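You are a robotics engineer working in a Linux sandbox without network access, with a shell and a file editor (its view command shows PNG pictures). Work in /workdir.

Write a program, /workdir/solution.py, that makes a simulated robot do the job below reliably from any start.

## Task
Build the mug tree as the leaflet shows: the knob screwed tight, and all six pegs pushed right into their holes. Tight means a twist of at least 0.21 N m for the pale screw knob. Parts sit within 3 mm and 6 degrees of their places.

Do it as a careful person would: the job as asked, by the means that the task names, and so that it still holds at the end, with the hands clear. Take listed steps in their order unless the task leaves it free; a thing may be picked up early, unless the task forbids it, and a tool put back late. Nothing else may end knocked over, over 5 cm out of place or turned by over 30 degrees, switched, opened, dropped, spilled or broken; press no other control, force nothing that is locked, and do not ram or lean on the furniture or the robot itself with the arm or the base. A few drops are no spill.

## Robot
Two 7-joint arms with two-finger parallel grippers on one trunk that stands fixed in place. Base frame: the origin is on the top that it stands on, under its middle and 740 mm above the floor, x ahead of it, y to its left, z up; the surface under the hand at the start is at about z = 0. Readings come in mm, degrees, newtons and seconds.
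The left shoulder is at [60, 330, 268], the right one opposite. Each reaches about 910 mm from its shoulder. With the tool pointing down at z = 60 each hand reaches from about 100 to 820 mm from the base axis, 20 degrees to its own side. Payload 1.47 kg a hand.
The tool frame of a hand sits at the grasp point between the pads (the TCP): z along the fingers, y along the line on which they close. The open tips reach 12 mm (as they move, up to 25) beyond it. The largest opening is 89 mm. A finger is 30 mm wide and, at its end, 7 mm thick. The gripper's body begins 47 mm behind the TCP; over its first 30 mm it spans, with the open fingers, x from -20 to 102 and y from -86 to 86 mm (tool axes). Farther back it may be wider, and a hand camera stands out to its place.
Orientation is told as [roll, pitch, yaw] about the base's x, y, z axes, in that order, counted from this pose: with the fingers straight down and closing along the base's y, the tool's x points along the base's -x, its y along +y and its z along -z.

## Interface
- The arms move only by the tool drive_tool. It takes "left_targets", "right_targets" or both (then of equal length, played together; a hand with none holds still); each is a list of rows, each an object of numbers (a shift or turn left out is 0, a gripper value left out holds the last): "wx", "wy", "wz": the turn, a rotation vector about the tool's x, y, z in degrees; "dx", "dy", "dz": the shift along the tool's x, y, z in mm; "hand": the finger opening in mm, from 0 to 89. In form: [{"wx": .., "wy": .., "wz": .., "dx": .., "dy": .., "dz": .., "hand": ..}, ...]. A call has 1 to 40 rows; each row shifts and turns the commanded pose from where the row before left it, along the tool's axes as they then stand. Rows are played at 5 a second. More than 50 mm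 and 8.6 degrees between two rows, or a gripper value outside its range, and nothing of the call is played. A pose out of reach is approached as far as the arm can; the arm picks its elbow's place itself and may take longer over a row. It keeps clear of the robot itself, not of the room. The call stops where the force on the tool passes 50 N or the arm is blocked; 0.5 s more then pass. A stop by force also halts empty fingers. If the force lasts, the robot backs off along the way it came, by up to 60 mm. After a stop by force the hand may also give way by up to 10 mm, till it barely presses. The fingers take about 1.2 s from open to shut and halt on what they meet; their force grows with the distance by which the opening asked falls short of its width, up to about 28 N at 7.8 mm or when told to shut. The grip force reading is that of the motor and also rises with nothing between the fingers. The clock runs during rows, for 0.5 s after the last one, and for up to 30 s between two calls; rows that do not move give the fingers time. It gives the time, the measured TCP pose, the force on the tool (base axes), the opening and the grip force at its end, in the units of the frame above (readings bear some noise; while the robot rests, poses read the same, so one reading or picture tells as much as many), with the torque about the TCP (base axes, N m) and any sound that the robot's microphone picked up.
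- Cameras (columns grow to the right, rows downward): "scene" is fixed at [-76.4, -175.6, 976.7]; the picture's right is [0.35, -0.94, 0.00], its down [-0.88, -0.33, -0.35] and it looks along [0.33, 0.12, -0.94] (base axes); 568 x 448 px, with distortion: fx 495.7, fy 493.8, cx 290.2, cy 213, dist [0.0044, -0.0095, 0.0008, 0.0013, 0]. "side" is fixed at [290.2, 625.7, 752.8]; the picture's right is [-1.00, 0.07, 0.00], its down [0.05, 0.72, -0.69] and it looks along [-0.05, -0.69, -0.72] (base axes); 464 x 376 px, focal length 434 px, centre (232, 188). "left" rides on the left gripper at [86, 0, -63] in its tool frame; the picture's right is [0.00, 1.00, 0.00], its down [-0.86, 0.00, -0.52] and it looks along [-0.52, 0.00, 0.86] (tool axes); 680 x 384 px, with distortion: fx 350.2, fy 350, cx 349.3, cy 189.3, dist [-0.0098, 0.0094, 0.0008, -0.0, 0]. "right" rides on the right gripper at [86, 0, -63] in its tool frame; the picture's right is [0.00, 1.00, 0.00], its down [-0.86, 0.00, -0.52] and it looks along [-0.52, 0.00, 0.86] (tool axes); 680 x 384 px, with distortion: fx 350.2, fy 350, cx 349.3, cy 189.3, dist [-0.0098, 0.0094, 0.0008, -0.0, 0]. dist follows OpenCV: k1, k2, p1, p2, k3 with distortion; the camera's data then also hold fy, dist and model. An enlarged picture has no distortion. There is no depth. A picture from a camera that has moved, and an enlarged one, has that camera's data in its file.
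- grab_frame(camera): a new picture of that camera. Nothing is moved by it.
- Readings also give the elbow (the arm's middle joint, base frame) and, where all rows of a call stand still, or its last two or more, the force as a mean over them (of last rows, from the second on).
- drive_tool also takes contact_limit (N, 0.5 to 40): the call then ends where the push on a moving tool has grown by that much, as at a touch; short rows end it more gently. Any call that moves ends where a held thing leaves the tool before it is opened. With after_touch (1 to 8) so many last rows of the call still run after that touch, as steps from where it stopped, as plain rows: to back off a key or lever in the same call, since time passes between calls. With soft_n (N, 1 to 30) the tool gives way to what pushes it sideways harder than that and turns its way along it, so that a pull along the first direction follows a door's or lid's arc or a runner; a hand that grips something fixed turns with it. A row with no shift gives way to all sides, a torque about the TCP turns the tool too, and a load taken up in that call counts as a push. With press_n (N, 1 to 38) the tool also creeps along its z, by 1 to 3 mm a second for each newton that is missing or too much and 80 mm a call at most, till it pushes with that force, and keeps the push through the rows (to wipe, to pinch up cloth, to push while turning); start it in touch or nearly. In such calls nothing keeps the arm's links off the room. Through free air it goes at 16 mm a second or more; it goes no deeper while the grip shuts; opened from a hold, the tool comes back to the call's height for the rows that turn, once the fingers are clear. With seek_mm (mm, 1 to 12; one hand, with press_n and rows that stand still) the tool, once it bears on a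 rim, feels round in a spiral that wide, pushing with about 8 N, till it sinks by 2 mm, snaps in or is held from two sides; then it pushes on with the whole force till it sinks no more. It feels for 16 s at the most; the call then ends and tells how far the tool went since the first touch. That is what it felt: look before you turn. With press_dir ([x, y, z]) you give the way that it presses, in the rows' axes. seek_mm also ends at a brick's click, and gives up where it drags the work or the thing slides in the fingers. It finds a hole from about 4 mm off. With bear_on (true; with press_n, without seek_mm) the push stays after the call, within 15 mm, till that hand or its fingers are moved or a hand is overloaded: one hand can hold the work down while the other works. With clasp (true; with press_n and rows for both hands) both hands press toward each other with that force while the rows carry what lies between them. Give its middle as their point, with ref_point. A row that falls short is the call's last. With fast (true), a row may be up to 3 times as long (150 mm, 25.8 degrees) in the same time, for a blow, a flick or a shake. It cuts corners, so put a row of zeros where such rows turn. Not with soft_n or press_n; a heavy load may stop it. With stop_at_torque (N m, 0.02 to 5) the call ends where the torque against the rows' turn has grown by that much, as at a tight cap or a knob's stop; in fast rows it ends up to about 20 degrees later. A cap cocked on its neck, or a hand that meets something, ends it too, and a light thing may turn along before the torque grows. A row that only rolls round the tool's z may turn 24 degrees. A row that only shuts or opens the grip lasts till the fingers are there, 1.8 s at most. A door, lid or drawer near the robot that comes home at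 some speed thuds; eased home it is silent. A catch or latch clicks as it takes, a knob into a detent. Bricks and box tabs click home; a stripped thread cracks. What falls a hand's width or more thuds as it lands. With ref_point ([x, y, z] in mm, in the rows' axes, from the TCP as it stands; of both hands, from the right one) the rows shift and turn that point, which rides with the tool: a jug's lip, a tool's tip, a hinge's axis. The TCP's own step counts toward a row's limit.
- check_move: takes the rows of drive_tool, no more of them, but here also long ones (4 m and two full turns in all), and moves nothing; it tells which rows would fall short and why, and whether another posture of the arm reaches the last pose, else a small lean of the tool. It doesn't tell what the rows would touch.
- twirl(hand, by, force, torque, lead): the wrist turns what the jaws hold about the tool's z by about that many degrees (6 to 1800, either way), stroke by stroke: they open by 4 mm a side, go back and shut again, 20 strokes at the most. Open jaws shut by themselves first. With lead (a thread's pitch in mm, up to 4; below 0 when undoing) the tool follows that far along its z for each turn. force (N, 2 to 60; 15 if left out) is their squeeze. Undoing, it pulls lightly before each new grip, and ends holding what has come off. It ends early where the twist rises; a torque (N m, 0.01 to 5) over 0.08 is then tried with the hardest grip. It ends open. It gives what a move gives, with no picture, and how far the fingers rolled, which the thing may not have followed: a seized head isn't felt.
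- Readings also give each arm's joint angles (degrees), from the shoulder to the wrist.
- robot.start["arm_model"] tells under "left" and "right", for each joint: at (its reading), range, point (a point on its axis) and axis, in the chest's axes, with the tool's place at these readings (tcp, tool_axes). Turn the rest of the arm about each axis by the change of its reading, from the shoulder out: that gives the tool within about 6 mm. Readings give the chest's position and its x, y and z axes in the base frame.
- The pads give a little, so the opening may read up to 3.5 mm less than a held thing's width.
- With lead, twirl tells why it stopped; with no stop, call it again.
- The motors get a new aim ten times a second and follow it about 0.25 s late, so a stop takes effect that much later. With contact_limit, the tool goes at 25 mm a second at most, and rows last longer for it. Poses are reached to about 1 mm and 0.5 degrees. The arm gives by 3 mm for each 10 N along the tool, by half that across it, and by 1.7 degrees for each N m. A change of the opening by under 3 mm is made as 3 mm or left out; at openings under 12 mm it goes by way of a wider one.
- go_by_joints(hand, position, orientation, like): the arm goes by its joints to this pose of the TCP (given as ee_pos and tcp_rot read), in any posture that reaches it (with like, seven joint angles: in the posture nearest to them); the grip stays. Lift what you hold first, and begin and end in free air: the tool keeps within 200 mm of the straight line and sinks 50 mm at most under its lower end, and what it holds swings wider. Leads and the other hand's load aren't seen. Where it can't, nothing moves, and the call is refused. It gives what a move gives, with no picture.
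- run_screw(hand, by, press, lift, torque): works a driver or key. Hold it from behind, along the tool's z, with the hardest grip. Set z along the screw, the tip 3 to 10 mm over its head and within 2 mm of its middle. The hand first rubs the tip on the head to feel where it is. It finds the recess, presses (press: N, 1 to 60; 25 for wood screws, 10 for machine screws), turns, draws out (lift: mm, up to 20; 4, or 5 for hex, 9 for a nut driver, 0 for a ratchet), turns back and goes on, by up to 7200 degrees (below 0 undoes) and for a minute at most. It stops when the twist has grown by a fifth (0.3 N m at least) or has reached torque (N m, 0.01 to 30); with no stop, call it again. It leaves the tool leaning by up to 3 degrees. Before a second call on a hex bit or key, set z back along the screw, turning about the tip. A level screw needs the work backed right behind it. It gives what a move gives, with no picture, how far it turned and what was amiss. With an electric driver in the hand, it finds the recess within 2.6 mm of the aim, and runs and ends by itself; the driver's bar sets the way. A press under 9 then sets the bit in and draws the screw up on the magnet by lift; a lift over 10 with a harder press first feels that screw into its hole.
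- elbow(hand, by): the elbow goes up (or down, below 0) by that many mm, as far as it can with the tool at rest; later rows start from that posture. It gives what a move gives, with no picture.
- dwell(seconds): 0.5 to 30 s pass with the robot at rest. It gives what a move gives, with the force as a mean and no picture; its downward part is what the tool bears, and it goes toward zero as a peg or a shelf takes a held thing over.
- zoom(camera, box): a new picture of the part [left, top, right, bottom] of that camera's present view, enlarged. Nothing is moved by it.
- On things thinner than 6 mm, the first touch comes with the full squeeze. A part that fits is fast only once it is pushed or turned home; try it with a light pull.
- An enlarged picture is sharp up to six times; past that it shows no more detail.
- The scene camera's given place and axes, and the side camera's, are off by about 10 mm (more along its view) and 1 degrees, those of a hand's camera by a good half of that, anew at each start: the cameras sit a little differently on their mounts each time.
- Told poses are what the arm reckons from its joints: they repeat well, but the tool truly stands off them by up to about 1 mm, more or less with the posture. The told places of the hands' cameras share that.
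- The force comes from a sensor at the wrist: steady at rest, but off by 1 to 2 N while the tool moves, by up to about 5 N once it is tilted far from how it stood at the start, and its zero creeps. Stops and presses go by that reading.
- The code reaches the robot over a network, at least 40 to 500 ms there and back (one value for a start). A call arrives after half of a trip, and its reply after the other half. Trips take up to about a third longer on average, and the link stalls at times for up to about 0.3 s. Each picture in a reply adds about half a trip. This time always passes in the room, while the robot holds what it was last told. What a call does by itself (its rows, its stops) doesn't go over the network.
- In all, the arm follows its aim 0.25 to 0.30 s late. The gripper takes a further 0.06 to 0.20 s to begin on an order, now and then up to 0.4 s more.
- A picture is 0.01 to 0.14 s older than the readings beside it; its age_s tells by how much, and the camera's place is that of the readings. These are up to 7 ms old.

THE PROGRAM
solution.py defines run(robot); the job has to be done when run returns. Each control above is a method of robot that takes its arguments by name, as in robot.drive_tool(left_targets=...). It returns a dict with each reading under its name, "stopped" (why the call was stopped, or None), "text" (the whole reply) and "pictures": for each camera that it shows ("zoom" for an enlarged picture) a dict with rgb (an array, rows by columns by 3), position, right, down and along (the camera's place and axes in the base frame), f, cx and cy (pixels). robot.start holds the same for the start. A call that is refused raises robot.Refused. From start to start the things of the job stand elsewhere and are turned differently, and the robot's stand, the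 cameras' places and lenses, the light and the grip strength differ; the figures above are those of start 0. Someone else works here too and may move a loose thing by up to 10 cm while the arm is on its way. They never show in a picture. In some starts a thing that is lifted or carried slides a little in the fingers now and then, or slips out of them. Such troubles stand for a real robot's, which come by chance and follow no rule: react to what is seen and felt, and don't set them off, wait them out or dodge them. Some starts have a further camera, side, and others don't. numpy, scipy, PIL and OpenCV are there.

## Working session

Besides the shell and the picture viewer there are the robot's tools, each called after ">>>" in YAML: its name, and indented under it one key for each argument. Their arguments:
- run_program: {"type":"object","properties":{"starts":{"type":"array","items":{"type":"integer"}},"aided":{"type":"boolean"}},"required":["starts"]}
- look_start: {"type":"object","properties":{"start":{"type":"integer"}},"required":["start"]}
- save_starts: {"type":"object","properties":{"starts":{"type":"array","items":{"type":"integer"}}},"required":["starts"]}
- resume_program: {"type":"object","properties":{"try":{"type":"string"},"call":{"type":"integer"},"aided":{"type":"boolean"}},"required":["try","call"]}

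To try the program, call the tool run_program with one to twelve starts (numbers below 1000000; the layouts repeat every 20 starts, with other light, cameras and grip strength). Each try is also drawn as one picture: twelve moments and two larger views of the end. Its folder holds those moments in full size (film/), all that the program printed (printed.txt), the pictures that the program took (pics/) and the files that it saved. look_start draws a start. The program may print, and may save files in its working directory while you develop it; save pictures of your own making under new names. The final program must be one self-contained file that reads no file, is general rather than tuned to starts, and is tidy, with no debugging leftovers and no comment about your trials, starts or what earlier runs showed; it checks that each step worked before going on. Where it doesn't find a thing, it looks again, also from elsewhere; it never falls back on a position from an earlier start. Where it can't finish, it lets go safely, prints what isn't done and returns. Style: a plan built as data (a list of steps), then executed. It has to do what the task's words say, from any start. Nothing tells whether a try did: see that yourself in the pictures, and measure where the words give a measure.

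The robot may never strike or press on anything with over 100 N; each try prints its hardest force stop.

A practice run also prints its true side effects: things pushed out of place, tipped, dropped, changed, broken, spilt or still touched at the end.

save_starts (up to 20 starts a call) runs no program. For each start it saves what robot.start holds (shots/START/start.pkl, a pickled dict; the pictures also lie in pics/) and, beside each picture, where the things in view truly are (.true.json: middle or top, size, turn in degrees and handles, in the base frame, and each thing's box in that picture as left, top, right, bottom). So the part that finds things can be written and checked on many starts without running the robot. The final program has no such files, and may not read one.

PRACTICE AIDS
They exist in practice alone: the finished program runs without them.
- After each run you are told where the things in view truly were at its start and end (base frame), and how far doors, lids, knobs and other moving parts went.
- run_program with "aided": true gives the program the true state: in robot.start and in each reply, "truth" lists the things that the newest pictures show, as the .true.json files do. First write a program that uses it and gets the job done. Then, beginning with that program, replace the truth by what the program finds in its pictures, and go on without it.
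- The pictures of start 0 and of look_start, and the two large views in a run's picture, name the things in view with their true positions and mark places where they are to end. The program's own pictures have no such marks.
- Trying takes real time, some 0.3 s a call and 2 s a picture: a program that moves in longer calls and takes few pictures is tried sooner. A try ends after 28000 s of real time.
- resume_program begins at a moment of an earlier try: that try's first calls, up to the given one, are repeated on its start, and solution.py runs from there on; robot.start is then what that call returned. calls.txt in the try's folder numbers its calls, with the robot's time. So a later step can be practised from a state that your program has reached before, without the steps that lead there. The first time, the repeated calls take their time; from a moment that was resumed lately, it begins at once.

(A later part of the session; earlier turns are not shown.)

```bash
cd /workdir; cat src/60_tree.py src/70_plan.py
```

```text
# ---------------------------------------------------------------- building

SEATS = {"lower hub": 98.0, "spacer": 148.0, "upper hub": 200.0, "collar": 250.0, "knob": 270.0}
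THREAD_START, PITCH = 279.5, 1.25
TIGHT, AMPLY_TIGHT = 0.235, 0.31  # N m
PEG_DEPTH = 23.3
HOLD_FORCE, FOOT_FORCE, PEG_FORCE = 12.0, 20.0, 26.0
TURN_STROKE = 60.0
NUDGES = 1.5 * np.array([(0, 0), (1, 0), (-1, 0), (0, 1), (0, -1)])


def peg_frame(hub_frame, angle, depth, roll=0.0, rise=0.0):
    """A peg whose end is this deep in a hub's hole and this far over its axis; with no roll, its x points down."""
    mouth = hub_frame @ upright(0, angle) @ pose(hole(0.0)[0], rotation([0, 90 - HOLE_RISE, 0]))
    return mouth @ upright([-rise, 0, -depth], roll)


def facing_camera(load):
    """The same load in a frame that has its x on the camera's side."""
    return Thing(load.shape, load.frame @ upright(0, bearing(CAMERA_PLACE @ load.frame[:3, :3])))


class Builder(Hands):
    """The steps of the leaflet. Each may be called again after trouble, and then goes on from where things are."""

    def __init__(self, robot):
        super().__init__(robot)
        self.half_in = None
        self.filled = {}
        self.swapped = False

    def hand_for(self, place):
        """The arm nearer to a place, or the other one if the two have had to change roles."""
        return sorted(self.rig.arms, key=lambda arm: norm(arm.linkage.shoulder - place))[self.swapped]

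    def bearing_to(self, arm):
        return bearing(arm.linkage.shoulder - self.bench.foot.place)

    # ---- parts on the rod

    def threadings(self, load, seat, yaws, costs=None):
        """Ways to look at the rod from two sides, to slide a load down it and to withdraw."""
        manoeuvres = []
        for yaw in yaws:
            above, seated = (upright(self.bench.foot.place + UP * z, yaw) @ inverse(load.frame)
                             for z in (ROD.height + 25, seat))
            manoeuvres.append([above @ pose([0, 40, 0]), above @ pose([0, -40, 0]), above, seated, withdrawn(seated)])
        return Choices(manoeuvres, self.bench.tree, costs)

    def thread(self, arm, seat, choices):
        """Brings the arm's load over the rod and lowers it to its seat. Returns the part as it should then sit."""
        bench, camera = self.bench, self.cameras[arm]
        _, aside, above, *_ = choices.manoeuvres[self.go(arm, choices)]
        yaw = arm.load.moved(above).yaw
        views = [camera.look()]
        arm.move(aside)
        views.append(camera.look())
        self.measure_load(arm, views)
        if arm.load.shape is HUB:
            arm.load = measure_holes(views[1].in_tool_frame(), arm.load, 24)
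        bench.measure_tree(views, [bench.rod, *bench.stack[-1:]], 9)
        tip, sideways = bench.foot.place + UP * ROD.height, arm.aim[:3, 1]
        for height in (22, 11):
            arm.steer(upright(tip + UP * height, yaw) @ inverse(arm.load.frame))
        for nudge in NUDGES @ [np.cross(sideways, UP), sideways]:
            arm.steer(upright(tip + UP * 4 + nudge, yaw) @ inverse(arm.load.frame))
            if self.sink(arm, max(seat, ROD.height - 6), 3) < 3:
                break
            arm.move(shifted(arm.aim, UP * 8))
        else:
            arm.move(shifted(arm.aim, UP * 20))
            raise Trouble(f"the {arm.load.shape.name} misses the rod")
        part = Thing(arm.load.shape, upright(bench.foot.place + UP * seat, arm.carried.yaw))
        for tilt in (0, 0, 2, -4, 6, -8):
            if arm.load is None or arm.carried.place[2] < seat + 6:
                return part
            if tilt:
                arm.move(turned(rotation(sideways * tilt), arm.carried.place + UP * 8) @ arm.aim)
            with contextlib.suppress(Lost):  # what slips out now lands on its seat
                self.sink(arm, seat, 10)
        arm.move(shifted(arm.aim, UP * (ROD.height + 25 - arm.carried.place[2])), 10)
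        raise Trouble(f"the {part.shape.name} binds on the rod")

    @staticmethod
    def sink(arm, height, step):
        """Lowers the load a little past this height, or till it meets something. Returns how far short it is."""
        arm.move(shifted(arm.aim, UP * (height - 4 - arm.carried.place[2])), step, contact_limit=8)
        return arm.carried.place[2] - height

    def stack(self, shape, seat):
        """Slides a part down the rod; a second hub with its holes between those of the first."""
        bench = self.bench
        second_hub = shape is HUB and bench.hubs
        yaws = bench.hubs[0].yaw + np.array([60, 180, 300]) if second_hub else np.arange(0, 360, 20)
        arm = self.fetch(shape, self.free_arms, lambda _, load: self.threadings(load, seat, yaws))
        part = self.thread(arm, seat, self.threadings(arm.load, seat, yaws))
        doubt = 20 if arm.load else 60
        arm.release(GRIPS[shape].opening)
        arm.move(withdrawn(arm.aim), 25)
        view = self.cameras[arm].look(part.middle, 130)
        found = fit([view], [part], (2, 2, 2, 0, 0, 0), None, bench.tree, 3, holes=False)
        if found.agreement < 0.4 or presence(view, part) < 0.25:
            raise Lost(f"the {shape.name} is not on its seat")
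        bench.stack.append(part)
        if shape is HUB:
            part.frame = upright(part.place, bench.measure_hub(view, part, 2, doubt).yaw)
        if second_hub:
            self.stagger_hubs(arm)

    def stagger_hubs(self, arm):
        """Turns the upper hub till its holes lie midway between those of the lower one."""
        bench, grip = self.bench, GRIPS[HUB]
        for _ in range(3):
            for hub in bench.hubs:
                seen = bench.measure_hub(self.cameras[arm].look(hub.middle, 85), hub, 3, 12)
                hub.frame = upright(hub.place, seen.yaw)
            lower, upper = bench.hubs
            error = wrap(upper.yaw - lower.yaw - 60, 120)
            if abs(error) < 1.2:
                return
            grasp = grip.at(upper, bearing(arm.aim[:3, 2]))
            arm.steer(backed(grasp, 15))
            arm.steer(grasp, contact_limit=5)
            arm.set_fingers(0)
            turn = turned(rotation(-UP * error), upper.place)
            lifted = shifted(arm.aim, UP * 2.5)
            swing_round = [turned(rotation(-UP * part), upper.place) @ lifted for part in np.linspace(0, error, 9)]
            arm.follow(np.array([lifted, *swing_round, turn @ lifted, turn @ shifted(arm.aim, UP * 0.5)]))
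            upper.frame = turn @ upper.frame
            arm.release(grip.opening)
            arm.move(withdrawn(arm.aim), 25)

    # ---- the knob

    def start_knob(self):
        """Sets the knob on the rod's end and gives it the first turn."""
        def choices(arm, load):
            yaws = np.arange(0, 360, 20)
            cameras = yaws + bearing(CAMERA_PLACE @ load.frame[:3, :3])
            return self.threadings(load, THREAD_START, yaws, 0.08 * ((self.bearing_to(arm) - cameras) % 360))

        arm = self.fetch(KNOB, self.free_arms, choices)
        self.thread(arm, THREAD_START, choices(arm, arm.load))
        place, start = arm.carried.place, arm.aim
        angles = np.arange(0, arm.roll_room(1), ROW_TURN)
        arm.follow(np.array([shifted(turned(rotation(-UP * a), place) @ start, -UP * (2 + PITCH * a / 360))
                             for a in angles]), pushing=True)
        arm.move(shifted(arm.aim, UP * 5), 2, pushing=True)
        pull = -arm.rest()[2]
        arm.move(shifted(arm.aim, -UP * 3), 2, pushing=True)
        pull += arm.rest()[2]
        if pull < 2:
            arm.move(shifted(arm.aim, UP * 25), 10)
            raise Trouble("the knob has not caught its thread")
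        height = THREAD_START - PITCH * angles[-1] / 360
        self.bench.stack.append(Thing(KNOB, upright(self.bench.foot.place + UP * height)))
        arm.release(GRIPS[KNOB].opening)
        arm.duty = "screwing"

    def arm_on(self, duty):
        return next((arm for arm in self.rig.arms if arm.duty == duty), None)

    def over_knob(self, arm):
        """Sees where the knob is, and returns the grasp of it that keeps the hand's turn."""
        knob = self.bench.stack[-1]
        self.bench.measure_tree([self.cameras[arm].look(knob.middle, 120)], self.bench.stack[-3:], 8)
        return GRIPS[KNOB].at(knob, bearing(-arm.aim[:3, 0]))

    def reach_for_knob(self, arm, duty):
        """Brings the open fingers round the knob, with the camera on the side away from the other arm."""
        knob, yaws = self.bench.stack[-1], np.arange(0, 360, 15)
        grasps = [GRIPS[KNOB].at(knob, yaw) for yaw in yaws]
        manoeuvres = [[backed(grasp, 65), grasp, grasp @ upright(0, -TURN_STROKE), grasp] for grasp in grasps]
        costs = 0.25 * np.maximum(np.abs(wrap(yaws - self.bearing_to(self.rig.other(arm)))) - 50, 0)
        self.go(arm, Choices(manoeuvres, [self.bench.rod, *self.bench.stack[-2:]], costs), GRIPS[KNOB].opening)
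        grasp = self.over_knob(arm)
        arm.steer(backed(grasp, 42))
        if arm.steer(grasp, contact_limit=5) and not arm.is_at(grasp):
            arm.move(backed(arm.aim, 65))
            raise Lost("something is in the way to the knob")
        arm.duty = duty

    def press_foot(self, arm):
        """Holds the foot down with both fingertips on its disc."""
        foot = self.bench.foot
        presses = [pose_with([15 * np.sign(lean), 0, fingertip_reach(60)],
                             foot.place + heading(side) * 58 + UP * 19, attitude(side + 180 * (lean > 0), lean))
                   for lean in (35, 43, -56, -68) for side in range(0, 360, 15)]
        manoeuvres = [[backed(shifted(press, UP * 12), 70), shifted(press, UP * 12), press] for press in presses]
        _, above, press = manoeuvres[self.go(arm, Choices(manoeuvres, [foot]), 60)]
        arm.steer(above, contact_limit=5)
        touched = arm.steer(shifted(press, -UP * 6), 4, contact_limit=4)
        arm.duty = "pressing"
        if not touched or not arm.is_at(press, 7):
            self.stand_off(arm)
            raise Lost("the foot is not under the fingers")
        arm.bear_down(FOOT_FORCE)

    def stand_off(self, arm):
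        """Ends the arm's duty at the tree and takes it off."""
        if arm.duty == "pressing":
            arm.move(shifted(arm.aim, UP * 18), 10)
        elif arm.duty in ("screwing", "holding"):
            arm.set_fingers(GRIPS[KNOB].opening)
        else:
            return
        arm.duty = None
        arm.move(backed(arm.aim, 70))

    def tighten_knob(self):
        """Runs the knob down stroke by stroke while the other hand holds the foot, and twists it tight."""
        knob, arm = self.bench.stack[-1], self.arm_on("screwing")
        if arm is None:
            arm = self.hand_for(knob.place)
            self.reach_for_knob(arm, "screwing")
        arm.steer(self.over_knob(arm))
        self.press_foot(self.rig.other(arm))
        for _ in range(16):
            arm.roll(-arm.roll_room(-1), 44)
            room = arm.roll_room(1)
            met_seat = arm.roll(room, 0, lead=PITCH, stop_at_torque=0.12)
            knob.frame = shifted(knob.frame, -UP * PITCH * (room - arm.roll_room(1)) / 360)
            if met_seat and knob.place[2] < SEATS["knob"] + 2 and self.twist(arm) >= TIGHT:
                knob.frame = upright(self.bench.foot.place + UP * SEATS["knob"])
                self.stand_off(arm)
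                self.stand_off(self.rig.other(arm))
                self.swapped = False
                return
        raise Trouble("the knob does not get tight")

    @staticmethod
    def twist(arm):
        """Takes a new grip and turns by little steps till the twist is ample or the pads slip. Returns the twist."""
        arm.roll(-min(90, arm.roll_room(-1)), 44)
        arm.rest()
        zero, most = arm.twist, 0.0
        for _ in range(9):
            arm.roll(5, 0, 2.5)
            arm.rest()
            most = max(most, arm.twist - zero)
            if most > AMPLY_TIGHT:
                break
        return most

    # ---- pegs

    def insertions(self, load, hub_frames, angles, costs):
        """Ways to bring a peg into any of these holes."""
        load = facing_camera(load)
        rolls = np.array([0, -20, 20, -45, 45, -90, 90] if load.axis[2] < -0.8 else np.arange(-180, 180, 20))
        manoeuvres = [[peg_frame(frame, angle, depth, roll) @ inverse(load.frame) for depth in (-42, 12, -70)]
                      for frame, angle in zip(hub_frames, angles) for roll in rolls]
        return Choices(manoeuvres, self.bench.stack[:-1], np.add.outer(costs, np.abs(rolls) / 8).ravel())

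    def present_hole(self, arm, hub, load):
        """Has the other hand turn the tree till a free hole of this hub is in the arm's reach, and hold it."""
        bench, holder = self.bench, self.rig.other(arm)
        fresh = holder.duty != "holding"
        if fresh:
            self.reach_for_knob(holder, "holding")
        options = [(angle, turn) for angle in HOLE_BEARINGS if angle not in self.filled.get(hub, ())
                   for turn in (0, *range(20, 300, 20)) if abs(wrap(hub.yaw + angle - turn - self.bearing_to(arm))) < 80]
        angles, turns = np.array(options).T
        choices = self.insertions(load, [hub.frame @ upright(0, -turn) for turn in turns], angles, 2 * (turns > 0) + turns / 30)
        routes = Planner(arm, bench, GRIPS[PEG].width, load).routes(choices, away=bench.pegs)
        if not routes:
            raise NoWay("no hole can be reached")
        angle, turn = options[routes[0].choice * len(options) // len(choices.manoeuvres)]
        if turn or fresh:
            self.turn_tree(holder, turn)
        return angle

    def turn_tree(self, arm, angle):
        """Turns the tree on the table by its knob, the way that tightens it, and then holds it down."""
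        bench, other = self.bench, self.rig.other(arm)
        if Obstacles([(*bench.foot.place[:2], 112, 110, 450)]).gap(other.balls()).min() < 5:
            self.park(other)
        arm.set_fingers(GRIPS[KNOB].opening)
        arm.steer(self.over_knob(arm))
        strokes = int(np.ceil(angle / TURN_STROKE))
        for _ in range(strokes):
            arm.roll(-angle / strokes, 46)
            arm.roll(angle / strokes, 0, 8)
        bench.move_tree(turned(rotation(-UP * angle), bench.foot.place))
        if abs(arm.set_fingers(0) - GRIPS[KNOB].width) > 4:
            raise Lost("the knob is not in the fingers")
        arm.bear_down(HOLD_FORCE)

    def sight_hole(self, arm, hub, angle, shift, turn, hiding=()):
        """The hub's frame as this hand's camera sees it. The tree is taken to have moved with it."""
        view = self.cameras[arm].look(apply(hub.frame, heading(angle) * 15 + UP * 25), 80)
        seen = self.bench.measure_hub(view, hub, shift, turn, hiding)
        self.bench.move_tree(upright(seen.place * [1, 1, 0], seen.yaw) @ inverse(upright(hub.place * [1, 1, 0], hub.yaw)))
        return seen.frame

    def set_peg(self, hub):
        """Takes a peg and pushes it as far into a hole as the fingers' grip allows."""
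        bench, arm = self.bench, self.carrier(PEG)
        if arm is None:
            pegs = [thing for thing in bench.loose if thing.shape is PEG]
            if not pegs:
                raise Lost("no peg is to be seen")
            arm = self.hand_for(np.mean([peg.place for peg in pegs], 0))
            self.stand_off(arm)
            if arm.crooked:
                self.park(arm)
            model = Thing(PEG, np.eye(4))
            angle = self.present_hole(arm, hub, model.moved(inverse(GRIPS[PEG].at(model, 0))))
            self.fetch(PEG, [arm], lambda _, load: self.insertions(load, [hub.frame], [angle], [0]))
        else:
            angle = self.present_hole(arm, hub, arm.load)
        arm.load = facing_camera(arm.load)
        choices = self.insertions(arm.load, [hub.frame], [angle], [0])
        start = choices.manoeuvres[self.go(arm, choices)][0] @ arm.load.frame
        roll = bearing((inverse(peg_frame(hub.frame, angle, 0)) @ start)[:3, 0])
        for depth, shift, turn in ((-20, 8, 20), (-12, 2, 3)):
            self.measure_load(arm, [self.cameras[arm].look(apply(arm.carried.frame, UP * 22), 50)])
            seen = self.sight_hole(arm, hub, angle, shift, turn, [arm.carried])
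            aimed = shifted(seen, UP * 0.8)
            arm.steer(peg_frame(aimed, angle, depth, roll) @ inverse(arm.load.frame), 10)
        arm.steer(peg_frame(aimed, angle, -7, roll) @ inverse(arm.load.frame))
        depth = self.push_in(arm, peg_frame(seen, angle, 0))
        self.half_in = Thing(PEG, peg_frame(hub.frame, angle, depth)), angle
        bench.pegs.append(self.half_in[0])
        arm.release(GRIPS[PEG].opening)
        arm.move(backed(arm.aim, 75), 20)

    def push_in(self, arm, mouth):
        """Pushes the peg in the fingers into the hole that has this frame. Returns how deep it went."""
        axis = mouth[:3, 2]
        for _ in range(2):
            depth = (mouth[:3, 3] - arm.carried.place) @ axis
            arm.move(shifted(arm.aim, -axis * (PEG_DEPTH - depth)), 3, contact_limit=14)
            depth = (mouth[:3, 3] - arm.carried.place) @ axis
            if depth > 12:
                return depth
        arm.move(shifted(arm.aim, axis * (42 + depth)), 10)
        raise Trouble("the peg does not go into its hole")

    def push_home(self, hub):
        """Presses on the head of the peg that is half in with the shut fingertips."""
        (peg, angle), bench = self.half_in, self.bench
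        arm = self.free_arms[0]
        tips = pose([0, 0, PEG.height + fingertip_reach(0)], np.diag([1.0, -1.0, -1.0]))
        rolls = np.array([0, -20, 20, -45, 45, -90, 90])
        manoeuvres = [[peg_frame(hub.frame, angle, depth, roll) @ tips for depth in (-8, PEG_DEPTH, -55)] for roll in rolls]
        start = manoeuvres[self.go(arm, Choices(manoeuvres, [peg], np.abs(rolls) / 8), 0)][0]
        axis = -start[:3, 2]
        arm.steer(shifted(start, -axis * (8 + PEG_DEPTH + 3)), 3, contact_limit=4)
        touch = arm.aim
        arm.move(arm.strained(touch, -axis * PEG_FORCE), 1.5, pushing=True)
        arm.rest()
        arm.move(touch, 3, pushing=True)
        arm.move(shifted(arm.aim, axis * 78), 25)
        peg.frame = peg_frame(hub.frame, angle, PEG_DEPTH)

    def fit_peg(self, level):
        hub = self.bench.hubs[level]
        if self.half_in is None:
            self.set_peg(hub)
        self.push_home(hub)
        self.filled.setdefault(hub, []).append(self.half_in[1])
        self.half_in = None

    # ---- trouble and the end

    def recover(self, trouble):
        """Gets ready to try a step again."""
        for arm in self.rig.arms:
            self.stand_off(arm)
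        self.swapped ^= isinstance(trouble, NoWay) and len(self.bench.stack) == 5
        if isinstance(trouble, Lost):
            self.survey()

    def withdraw(self):
        """Lets go of the tree, sets down what is still held, and takes both hands away."""
        for arm in self.rig.arms:
            self.stand_off(arm)
        for arm in self.rig.arms:
            if arm.load:
                self.set_down(arm, self.bench.free_spots(arm.carried.middle))
            self.park(arm)


# ---------------------------------------------------------------- the plan

TRIES = 6
PLAN = [
    ("find the parts", Builder.survey, [(KNOB,)]),
    ("lower hub onto the rod", Builder.stack, [HUB, SEATS["lower hub"]]),
    ("long spacer onto the rod", Builder.stack, [SPACER, SEATS["spacer"]]),
    ("upper hub onto the rod, its holes between the lower ones", Builder.stack, [HUB, SEATS["upper hub"]]),
    ("short collar onto the rod", Builder.stack, [COLLAR, SEATS["collar"]]),
    ("knob onto its thread", Builder.start_knob, []),
    ("knob tight", Builder.tighten_knob, []),
    *[(f"lower peg {number}", Builder.fit_peg, [0]) for number in (1, 2, 3)],
    *[(f"upper peg {number}", Builder.fit_peg, [1]) for number in (1, 2, 3)],
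    ("hands clear", Builder.withdraw, []),
]


def carry_out(builder, name, action, arguments):
    """Does one step, trying again after trouble. Returns whether it is done."""
    trouble = None
    for _ in range(TRIES):
        try:
            if trouble:
                builder.recover(trouble)
            action(builder, *arguments)
            return True
        except Trouble as new_trouble:
            trouble = new_trouble
            print(f"{name}: {trouble}")
    return False


def run(robot):
    builder = Builder(robot)
    for number, step in enumerate(PLAN):
        if not carry_out(builder, *step):
            carry_out(builder, *PLAN[-1])
            print("Not done:", "; ".join(name for name, _, _ in PLAN[number:-1]) or step[0])
            return
    print("The mug tree is built.")
```

```bash
cd /workdir; cat src/20_vision.py
```

```text
# ---------------------------------------------------------------- shapes

def perpendicular(points, tangents, outward, eye):
    """Normals of the planes through the eye and these pieces of edge, pointing outward."""
    normals = unit(np.cross(tangents, points - eye))
    return normals * np.where(np.sum(normals * outward, -1) < 0, -1, 1)[:, None]


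@dataclass
class Edges:
    """Points on edges, with the normals of the planes in which the eye sees them."""
    points: np.ndarray
    normals: np.ndarray

    def __add__(self, other):
        return Edges(np.r_[self.points, other.points], np.r_[self.normals, other.normals])

    def __getitem__(self, which):
        return Edges(self.points[which], self.normals[which])

    def moved(self, T):
        return Edges(apply(T, self.points), self.normals @ T[:3, :3].T)


class Turned:
    """A part turned on a lathe. Its frame is at the middle of its underside, z along its axis."""

    def __init__(self, name, colour, profile, bore=0.0, holes=False):
        self.name, self.colour, self.bore, self.holes = name, colour, bore, holes
        self.profile = np.array(profile, float)
        self.radius, self.height = self.profile.max(0)
        self.middle = UP * self.height / 2

    def rings(self, count=24):
        around = heading(np.linspace(0, 360, count, endpoint=False))
        return self.profile[:, None, :1] * around + self.profile[:, None, 1:] * UP

    def outline(self, eye):
        """Where the line of sight grazes the part, seen from a point in its frame."""
        closed = np.r_[[[0, self.profile[0, 1]]], self.profile, [[0, self.profile[-1, 1]]]]
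        steps = np.diff(closed, axis=0)
        faces = unit(steps[:, ::-1] * [1, -1])
        distance, towards = max(norm(eye[:2]), 1e-6), bearing(eye)
        level = np.sum(faces * (closed[:-1] - [0, eye[2]]), 1)
        spacing = max(1.5, self.radius / 14)
        points, tangents, outward = [], [], []
        for start, step, (out, up), offset in zip(closed, steps, faces, level):
            if abs(offset) < abs(out) * distance:
                count = int(norm(step) / spacing + 0.7)
                r, z = (start + (np.arange(count)[:, None] + 0.5) / max(count, 1) * step).T
                for side in (-1, 1):
                    way = heading(towards + side * np.degrees(np.arccos(offset / (out * distance))))
                    points.append(r[:, None] * way + z[:, None] * UP)
                    tangents.append(np.tile(step[0] * way + step[1] * UP, (count, 1)))
                    outward.append(np.tile(out * way + up * UP, (count, 1)))
        for k, (r, z) in enumerate(self.profile):
            if steps[k, 0] * steps[k + 1, 1] > steps[k, 1] * steps[k + 1, 0]:
                angles = np.linspace(0, 360, int(2 * np.pi * r / spacing) + 1, endpoint=False)
                facing = faces[k:k + 2, :1] * distance * np.cos(np.radians(angles - towards)) - level[k:k + 2, None]
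                ways = heading(angles[facing[0] * facing[1] < 0])
                out, up = faces[k] + faces[k + 1]
                points.append(r * ways + z * UP)
                tangents.append(np.cross(UP, ways))
                outward.append(out * ways + up * UP)
        points, tangents, outward = map(np.concatenate, (points, tangents, outward))
        return Edges(points, perpendicular(points, tangents, outward, eye))

    def marks(self, eye, bore=True, holes=True):
        """The rims of the bore and of the peg holes that face the eye."""
        around = heading(np.arange(0, 360, 15.0))
        rims = []
        if bore and self.bore and abs(unit(eye - self.middle)[2]) > 0.5:
            rims.append(self.bore * around + UP * self.height * (eye[2] > 0))
        for angle in HOLE_BEARINGS if holes and self.holes else ():
            mouth, axis = hole(angle)
            if unit(eye - mouth) @ heading(angle) > 0.25:
                rims.append(hole_rim(angle, around))
        edges = Edges(np.empty((0, 3)), np.empty((0, 3)))
        for rim in rims:
            edges += Edges(rim, perpendicular(rim, np.roll(rim, 1, 0) - np.roll(rim, -1, 0), rim - rim.mean(0), eye))
        return edges

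    def balls(self):
        """Balls that cover the part."""
        radius = min(self.radius, self.height / 2)
        heights = np.linspace(0.8 * radius, self.height - 0.8 * radius, int(self.height / radius / 1.5) + 1)
        return np.array([(0, 0, z, self.radius + 1) for z in heights])

    def tiers(self):
        """Cylinders (radius, bottom, top) that cover the part: one for its wide end, one for what is slender."""
        r, z = self.profile.T
        last = min(np.flatnonzero(r > self.radius / 2)[-1] + 1, len(r) - 1)
        return [(self.radius, z[0], z[last])] + [(r[last:].max(), z[last], self.height)] * int(z[last] < self.height - 5)


def hole(angle):
    """The mouth of a hub's peg hole and its axis, pointing out."""
    return heading(angle) * HUB.radius + UP * HOLE_HEIGHT, heading(angle, HOLE_RISE)


def hole_rim(angle, around):
    """Points where the hole meets the hub's wall, or nearer to or farther from its axis as `around` is scaled."""
    side, up = around[:, :1] * HOLE_RADIUS, around[:, 1:2] * HOLE_RADIUS
    out = np.sqrt(HUB.radius ** 2 - side ** 2)
    rise = np.radians(HOLE_RISE)
    z = HOLE_HEIGHT + up / np.cos(rise) + (out - HUB.radius) * np.tan(rise)
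    return out * heading(angle) + side * heading(angle + 90) + z * UP


HOLE_BEARINGS, HOLE_HEIGHT, HOLE_RISE, HOLE_RADIUS = (0.0, 120.0, 240.0), 30.5, 40.0, 5.1
HUB = Turned("hub", "pale", [(21.7, 0), (28.2, 2.8), (28.9, 4.9), (29, 40.7), (27.8, 44.4), (24.3, 49), (20.9, 50)],
             4.6, True)
SPACER = Turned("spacer", "red", [(17, 0), (18, 2), (18, 5), (14, 9), (17.5, 20), (17.5, 32), (14, 43), (18, 47),
                                  (18, 50), (17, 52)], 4.6)
COLLAR = Turned("collar", "red", [(13.5, 0), (18.3, 7), (18.3, 13), (13.5, 20)], 4.6)
KNOB = Turned("knob", "pale", [(11.7, 0), (13.1, 1.5), (13, 4.8), (8.5, 11), (12.1, 15), (15.7, 21), (15.7, 30),
                               (14.8, 33), (7.4, 42.4), (2.5, 47.2), (0.5, 48)])
PEG = Turned("peg", "dark", [(5, 0), (5, 27.7), (7.3, 29.7), (7.4, 32.7), (6, 35.6), (7.1, 49), (6.4, 63), (5.4, 79.5),
                             (8.6, 85), (8.5, 90.5), (0.4, 95)])
DISC = Turned("foot", "red", [(80, 0), (80, 11), (72, 18)])
FOOT = Turned("foot", "red", [(80, 0), (80, 11), (72, 18), (58, 21), (32, 24), (22, 30), (14.5, 40), (23.5, 58),
                              (21.5, 73), (14, 85), (20.5, 94), (20, 98)])
ROD = Turned("rod", "steel", [(4, 98), (4, 279.8), (2.8, 281)])
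MALLET_HEAD = Turned("mallet", "brown", [(33, 0), (37, 12), (35, 70), (28, 88)])
MALLET = Turned("mallet", "brown", [(45, 0), (45, 100), (22, 110), (22, 245)])


# ---------------------------------------------------------------- pictures

TONES = np.float32([[1, -1, 0], [0, 1, -1], [1 / 3, 1 / 3, 1 / 3]]).T
TONE_WEIGHTS = np.float32([3.0, 3.0, 1.0])


def soft_step(value, width):
    return 0.5 + 0.5 * np.tanh(value / width / 2)


def finger_blocks(opening):
    """The corners of boxes that cover the fingers and their links, in the tool frame."""
    half, tip = opening / 2, fingertip_reach(opening)
    boxes = [((-15, 15), (half, half + 7.3), (tip - 46, tip)), ((-8, 8), (half, half + 14.5), (tip - 60, tip - 17)),
             ((-20, 20), (half + 4, half + 40), (tip - 62, tip - 38))]
    return [np.array(list(itertools.product(*box))) * [1, side, 1] for box in boxes for side in (-1, 1)]


def told_frame(picture):
    u, _, v = np.linalg.svd(np.c_[picture["right"], picture["down"], picture["along"]])
    return pose(picture["position"], u @ v)


class View:
    """A picture without its distortion, as tones: log red/green, log green/blue and log brightness."""

    def __init__(self, picture, frame, table=0.0, tool=None, opening=None, in_way=np.empty((0, 4))):
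        self.frame, self.table, self.tool, self.opening, self.in_way = frame, table, tool, opening, in_way
        self.focal = np.array([picture["f"], picture.get("fy", picture["f"])])
        self.centre = np.array([picture["cx"], picture["cy"]])
        rgb = np.ascontiguousarray(picture["rgb"])
        if "dist" in picture:
            lens = np.r_[np.c_[np.diag(self.focal), self.centre], [[0, 0, 1]]]
            rgb = cv2.undistort(rgb, lens, np.array(picture["dist"]))
        self.light = cv2.GaussianBlur(rgb.astype(np.float32), (0, 0), 0.7) + 6
        self.tones = np.log(self.light) @ TONES
        self.size = np.array(rgb.shape[1::-1])

    @property
    def eye(self):
        return self.frame[:3, 3]

    def in_tool_frame(self):
        view = copy.copy(self)
        view.frame, view.tool = inverse(self.tool) @ self.frame, np.eye(4)
        view.in_way = np.c_[apply(inverse(self.tool), self.in_way[:, :3]), self.in_way[:, 3]]
        return view

    def depth(self, points):
        return (points - self.eye) @ self.frame[:3, 2]

    def project(self, points):
        local = (np.asarray(points) - self.eye) @ self.frame[:3, :3]
        return local[..., :2] / np.maximum(local[..., 2:], 1.0) * self.focal + self.centre

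    def on_plane(self, pixels, z=0.0):
        rays = np.concatenate([(pixels - self.centre) / self.focal, np.ones(pixels.shape[:-1] + (1,))], -1)
        rays = rays @ self.frame[:3, :3].T
        return self.eye + rays * (z - self.eye[2]) / np.minimum(rays[..., 2:], -1e-6)

    def sample(self, image, pixels):
        """An image's values at any array of pixels; zero outside it."""
        flat = np.clip(pixels.reshape(-1, 2), -9, 9000).astype(np.float32)
        grid = np.resize(flat, (len(flat) // 256 + 1, 256, 2))
        values = cv2.remap(image, grid, None, cv2.INTER_LINEAR)
        return values.reshape((-1,) + image.shape[2:])[:len(flat)].reshape(pixels.shape[:-1] + image.shape[2:])

    def shows(self, points):
        return (self.sample(self.clear, self.project(points)) > 0.9) & (self.depth(points) > 20)

    def paint(self, mask, points, value=1.0):
        """Marks what the convex hull of these points covers."""
        if (self.depth(points) > 3).all():
            corners = cv2.convexHull(np.clip(self.project(points), -9000, 9000).astype(np.float32))
            cv2.fillConvexPoly(mask, np.round(corners * 8).astype(np.int32), value, shift=3)

    def silhouette(self, shape, frame):
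        mask = np.zeros(self.size[::-1], np.float32)
        rings = apply(frame, shape.rings())
        for lower, upper in zip(rings, rings[1:]):
            self.paint(mask, np.r_[lower, upper])
        return mask

    @cached_property
    def clear(self):
        """Where the picture shows the room and not the hand's own fingers or the balls that are in its way."""
        hidden = np.ones(self.size[::-1], np.float32)
        hidden[3:-3, 3:-3] = 0
        for block in finger_blocks(self.opening) if self.tool is not None else ():
            self.paint(hidden, apply(self.tool, block))
        for ball in self.in_way[self.depth(self.in_way[:, :3]) > self.in_way[:, 3]]:
            centre, size = self.project(ball[:3]), 1.1 * ball[3] * self.focal[0] / self.depth(ball[:3])
            cv2.circle(hidden, np.clip(centre, -9000, 9000).astype(int).tolist(), int(size), 1.0, -1)
        return 1 - cv2.dilate(hidden, np.ones((int(self.focal[0] / 120) * 2 + 1,) * 2))

    @cached_property
    def colours(self):
        """How much each pixel looks like each material."""
        red, yellow, bright = np.moveaxis(self.tones - np.float32(self.table), -1, 0)
        small = cv2.resize(np.clip(bright * 60 + 128, 0, 255).astype(np.uint8), None, fx=0.25, fy=0.25)
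        around = (cv2.resize(cv2.medianBlur(small, 31), self.size).astype(np.float32) - 128) / 60
        reddish = soft_step(red - 0.07 - 0.35 * np.maximum(yellow, 0.1), 0.02)
        return {"red": reddish,
                "pale": soft_step(yellow + 0.05 * np.clip(bright, -1, 1) - 0.115, 0.02) * (1 - reddish),
                "dark": soft_step(np.maximum(around, -0.4) - bright - 0.27, 0.05) * soft_step(red + 0.06, 0.02),
                "brown": soft_step(yellow - 0.11, 0.02) * soft_step(0.25 - red, 0.03) * soft_step(-bright, 0.08),
                "paper": soft_step(-red - yellow - 0.12, 0.025) * soft_step(bright, 0.08)}

    def normals(self, edges):
        return unit((edges.normals @ self.frame[:3, :3])[:, :2] / self.focal)

    def contrast(self, edges, offsets):
        """How sharply the tones change at these distances (mm) outward of each edge point."""
        scale = self.focal[0] / self.depth(edges.points)[:, None, None]
        normals = self.normals(edges)[:, None]
        pixels = self.project(edges.points)[:, None] + normals * offsets[:, None] * scale
        step = np.maximum(1.0, 0.6 * (offsets[1] - offsets[0]) * scale) * normals
        along = np.clip(0.5 * scale, 0.7, 3.0) * normals[..., ::-1] * [1, -1]
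        outer, inner = (sum(self.sample(self.light, pixels + k * along + side) for k in (-1, 0, 1)) for side in (step, -step))
        level = cv2.blur(outer + inner, (15, 1)) / 2 + 1e-3
        inside = ((pixels > 3) & (pixels < self.size - 4)).all(-1)
        return norm((outer - inner) / level @ TONES * TONE_WEIGHTS) * inside

    def find_edges(self, edges, reach):
        """The pixel of the sharpest edge within reach (mm) of each point, and how clear it is (0 to 1)."""
        scale = self.focal[0] / self.depth(edges.points)
        reach = max(reach, 2.0 / np.median(scale))
        offsets = np.linspace(-reach, reach, 25)
        contrast = self.contrast(edges, offsets)
        peaks = (contrast[:, 1:-1] >= contrast[:, :-2]) & (contrast[:, 1:-1] >= contrast[:, 2:])
        best = 1 + np.argmax(contrast[:, 1:-1] * peaks * (1 - 0.6 * (offsets[1:-1] / reach) ** 2), 1)
        rows = np.arange(len(best))
        before, peak, after = (contrast[rows, best + k] for k in (-1, 0, 1))
        fraction = np.clip((after - before) / (2 * (2 * peak - before - after) + 1e-6), -0.5, 0.5)
        distance = (offsets[best] + fraction * (offsets[1] - offsets[0])) * scale
        pixels = self.project(edges.points) + self.normals(edges) * distance[:, None]
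        return pixels, np.clip((peak - 0.04) / 0.14, 0, 1) * peaks[rows, best - 1]


# ---------------------------------------------------------------- measuring things

@dataclass(eq=False)
class Thing:
    """A part and its frame."""
    shape: Turned
    frame: np.ndarray

    @property
    def place(self):
        return self.frame[:3, 3]

    @property
    def axis(self):
        return self.frame[:3, 2]

    @property
    def upright(self):
        return abs(self.axis[2]) > 0.9

    @property
    def middle(self):
        return apply(self.frame, self.shape.middle)

    @property
    def yaw(self):
        return bearing(self.frame[:3, 0])

    def moved(self, T):
        return Thing(self.shape, T @ self.frame)

    def balls(self):
        balls = self.shape.balls()
        return np.c_[apply(self.frame, balls[:, :3]), balls[:, 3]]

    def cylinders(self):
        return [(*self.place[:2], radius, *sorted(self.place[2] + self.axis[2] * np.array(ends)))
                for radius, *ends in self.shape.tiers()]


def visible_edges(view, things, hiding=(), bore=True, holes=True):
    """The edges of these things that no finger and no other thing hides."""
    everything = [*things, *hiding]
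    masks = [view.silhouette(thing.shape, thing.frame) for thing in everything]
    found = Edges(np.empty((0, 3)), np.empty((0, 3)))
    for thing, own in zip(things, masks):
        eye = apply(inverse(thing.frame), view.eye)
        outline = thing.shape.outline(eye).moved(thing.frame)
        margin = np.maximum(1.5, 0.4 * view.focal[0] / np.maximum(view.depth(outline.points), 10))[:, None]
        edges = outline[view.sample(own, view.project(outline.points) + margin * view.normals(outline)) < 0.5]
        edges += thing.shape.marks(eye, bore, holes).moved(thing.frame)
        pixels = view.project(edges.points)
        shown = (view.sample(view.clear, pixels) > 0.9) & (view.depth(edges.points) > 20)
        for other, mask in zip(everything, masks):
            if other is not thing:
                covered = view.sample(cv2.dilate(mask, np.ones((5, 5))), pixels) > 0.1
                shown &= ~(covered & in_front(other, edges.points, view.eye))
        found += edges[shown]
    return found


def in_front(thing, points, eye):
    """Whether the thing, where it covers these points in a picture, is the nearer."""
    start, ends = apply(inverse(thing.frame), eye), apply(inverse(thing.frame), points)
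    samples = ends[:, None] + unit(start - ends)[:, None] * np.arange(0.0, 320.0, 3.0)[:, None]
    r, z = thing.shape.profile.T
    inside = norm(samples[..., :2]) < np.interp(samples[..., 2], z, r, left=-9, right=-9) + 1.5
    return inside.any(1)


@dataclass
class Fit:
    """A motion that brings things to where pictures show them, and the share of their edges that then agree."""
    motion: np.ndarray
    agreement: float
    count: int


def fit(views, things, spread, about=None, hiding=(), reach=4.0, **marks):
    """Moves things as one body till their edges meet those in the pictures.

    `spread` tells how far they may be off: shifts along and turns round the axes of the frame `about`.
    """
    def edges_after(motion):
        moved = [thing.moved(motion) for thing in things]
        pairs = [(view, visible_edges(view, moved, hiding, **marks)) for view in views]
        return [(view, edges) for view, edges in pairs if len(edges.points)]

    about = pose(things[0].middle) if about is None else about
    shift = best_shift(edges_after(np.eye(4)), about[:3, :3], np.array(spread[:3], float), reach)
    return align(edges_after, about, np.array(spread, float), shift, (min(reach, 3.0), 2.0, 1.2, 0.8))


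def align(edges_after, about, spread, shift, windows):
    """Seeks each edge within a narrowing window, and each time solves for the motion that meets them best."""
    state, free = np.r_[shift, 0, 0, 0], np.flatnonzero(spread)

    def motion(values):
        return about @ pose(values[:3], rotation(values[3:])) @ inverse(about)

    agreement, count = 0.0, 0
    for window in windows:
        seen = [(view, apply(inverse(motion(state)), edges.points), view.normals(edges), *view.find_edges(edges, window))
                for view, edges in edges_after(motion(state))]
        if not seen:
            break
        clearness = np.concatenate([item[4] for item in seen])
        pixel = np.concatenate([view.depth(apply(motion(state), points)) / view.focal[0] for view, points, *_ in seen])

        def misses(values):
            return pixel * np.concatenate([np.sum((view.project(apply(motion(values), points)) - pixels) * normals, 1)
                                           for view, points, normals, pixels, _ in seen])

        noise = 0.08 + 0.35 * pixel
        J = np.array([misses(state + 0.01 * np.eye(6)[k]) - misses(state) for k in free]).T / 0.01
        for _ in range(6):
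            miss = misses(state)
            weight = 0.25 * clearness / (1 + (miss / (noise + window / 8)) ** 2) ** 2 / noise ** 2
            state[free] -= np.linalg.solve(J.T @ (weight[:, None] * J) + np.diag(spread[free] ** -2.0),
                                           J.T @ (weight * miss) + state[free] / spread[free] ** 2)
        agreement = float(np.mean((np.abs(misses(state)) < 0.3 + pixel) * np.minimum(2 * clearness, 1)))
        count = len(pixel)
    return Fit(motion(state), agreement, count)


def best_shift(seen, axes, spread, reach):
    """The shift, up to reach, that lays the most edge points on edges."""
    steps = np.linspace(-reach, reach, 2 * int(min(reach / 0.7, 12)) + 1)
    grid = np.array(list(itertools.product(*[steps[np.abs(steps) <= 3 * s + 1e-6] for s in spread])))
    votes = -0.5 * np.sum((grid / np.maximum(spread, 1e-6)) ** 2, 1)
    offsets = np.linspace(-1.8 * reach, 1.8 * reach, 2 * len(steps) + 9)
    for view, edges in seen:
        edges = edges[::len(edges.points) // 120 + 1]
        strength = np.minimum(view.contrast(edges, offsets) / 0.3, 1)
        index = np.round((grid @ axes.T @ edges.normals.T - offsets[0]) / (offsets[1] - offsets[0])).astype(int)
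        votes += strength[np.arange(len(strength)), np.clip(index, 0, len(offsets) - 1)].sum(1)
    return grid[np.argmax(votes)]


def measure_peg(view, peg):
    """A peg in the fingers, all in the tool frame. It swivels between the pads when its end is pushed aside."""
    pivot = apply(peg.frame, UP * 44)
    rated = []
    for swivel in (0, -4, 4, -8, 8, -13, 13, -19, 19):
        trial = peg.moved(turned(rotation([0, swivel, 0]), pivot))
        found = fit([view], [trial], (0.8, 0.3, 1.5, 0.2, 2, 0.2), pose(pivot), reach=4, holes=False)
        rated.append((found.agreement - 0.003 * abs(swivel), trial.moved(found.motion)))
    return max(rated, key=lambda pair: pair[0])[1]


def finger_edges(opening, eye):
    """The outline of the fingers in the tool frame."""
    pieces = [((15.3, 6.9, -4), (15.3, 6.9, -14), (0, 1, 0), 8), ((15.3, 3.3, -0.8), (15.3, 5.5, -0.8), (0, 0, 1), 4),
              ((7.4, 13.8, -23), (7.4, 13.8, -33), (0, 1, 0), 8)]
    if opening > 45:
        pieces += [((9, 0, 0.2), (-9, 0, 0.2), (0, -1, 1), 10), ((-14.8, 0, -7), (-14.8, 0, -34), (-1, -1, 0), 16)]
    corner = np.array([0, opening / 2, fingertip_reach(opening)])
    rows = np.array([(point + corner, np.subtract(end, start), outward) for start, end, outward, count in pieces
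                     for point in np.linspace(start, end, count)])
    points, tangents, outward = np.concatenate([rows, rows * [1, -1, 1]]).transpose(1, 0, 2)
    return Edges(points, perpendicular(points, tangents, outward, eye))


def camera_mount(views):
    """A hand camera's true frame in the tool frame, from where it sees the fingers at several openings."""
    views = [view.in_tool_frame() for view in views]
    told = views[0].frame
    sideways = np.arange(-21, 21.1, 1.2)
    shifts = np.array(list(itertools.product(sideways, sideways, np.arange(-35, 35.1, 2.5))))
    votes = 0
    for view in views:
        edges = finger_edges(view.opening, view.eye)[::2]
        pixels, step = view.project(edges.points + (shifts @ CAMERA_AXES.T)[:, None]), 3 * view.normals(edges)
        bright = np.ascontiguousarray(view.tones[..., 2])
        votes += np.clip(view.sample(bright, pixels + step) - view.sample(bright, pixels - step), -0.5, 0.5).sum(1)

    def edges_after(motion):
        return [(view, finger_edges(view.opening, apply(inverse(motion), view.eye)).moved(motion)) for view in views]

    found = align(edges_after, told, np.array([6, 6, 12, 0.5, 0.5, 0.5]), shifts[np.argmax(votes)], (2, 1.2, 0.8, 0.6))
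    return inverse(found.motion) @ told, found.agreement
```

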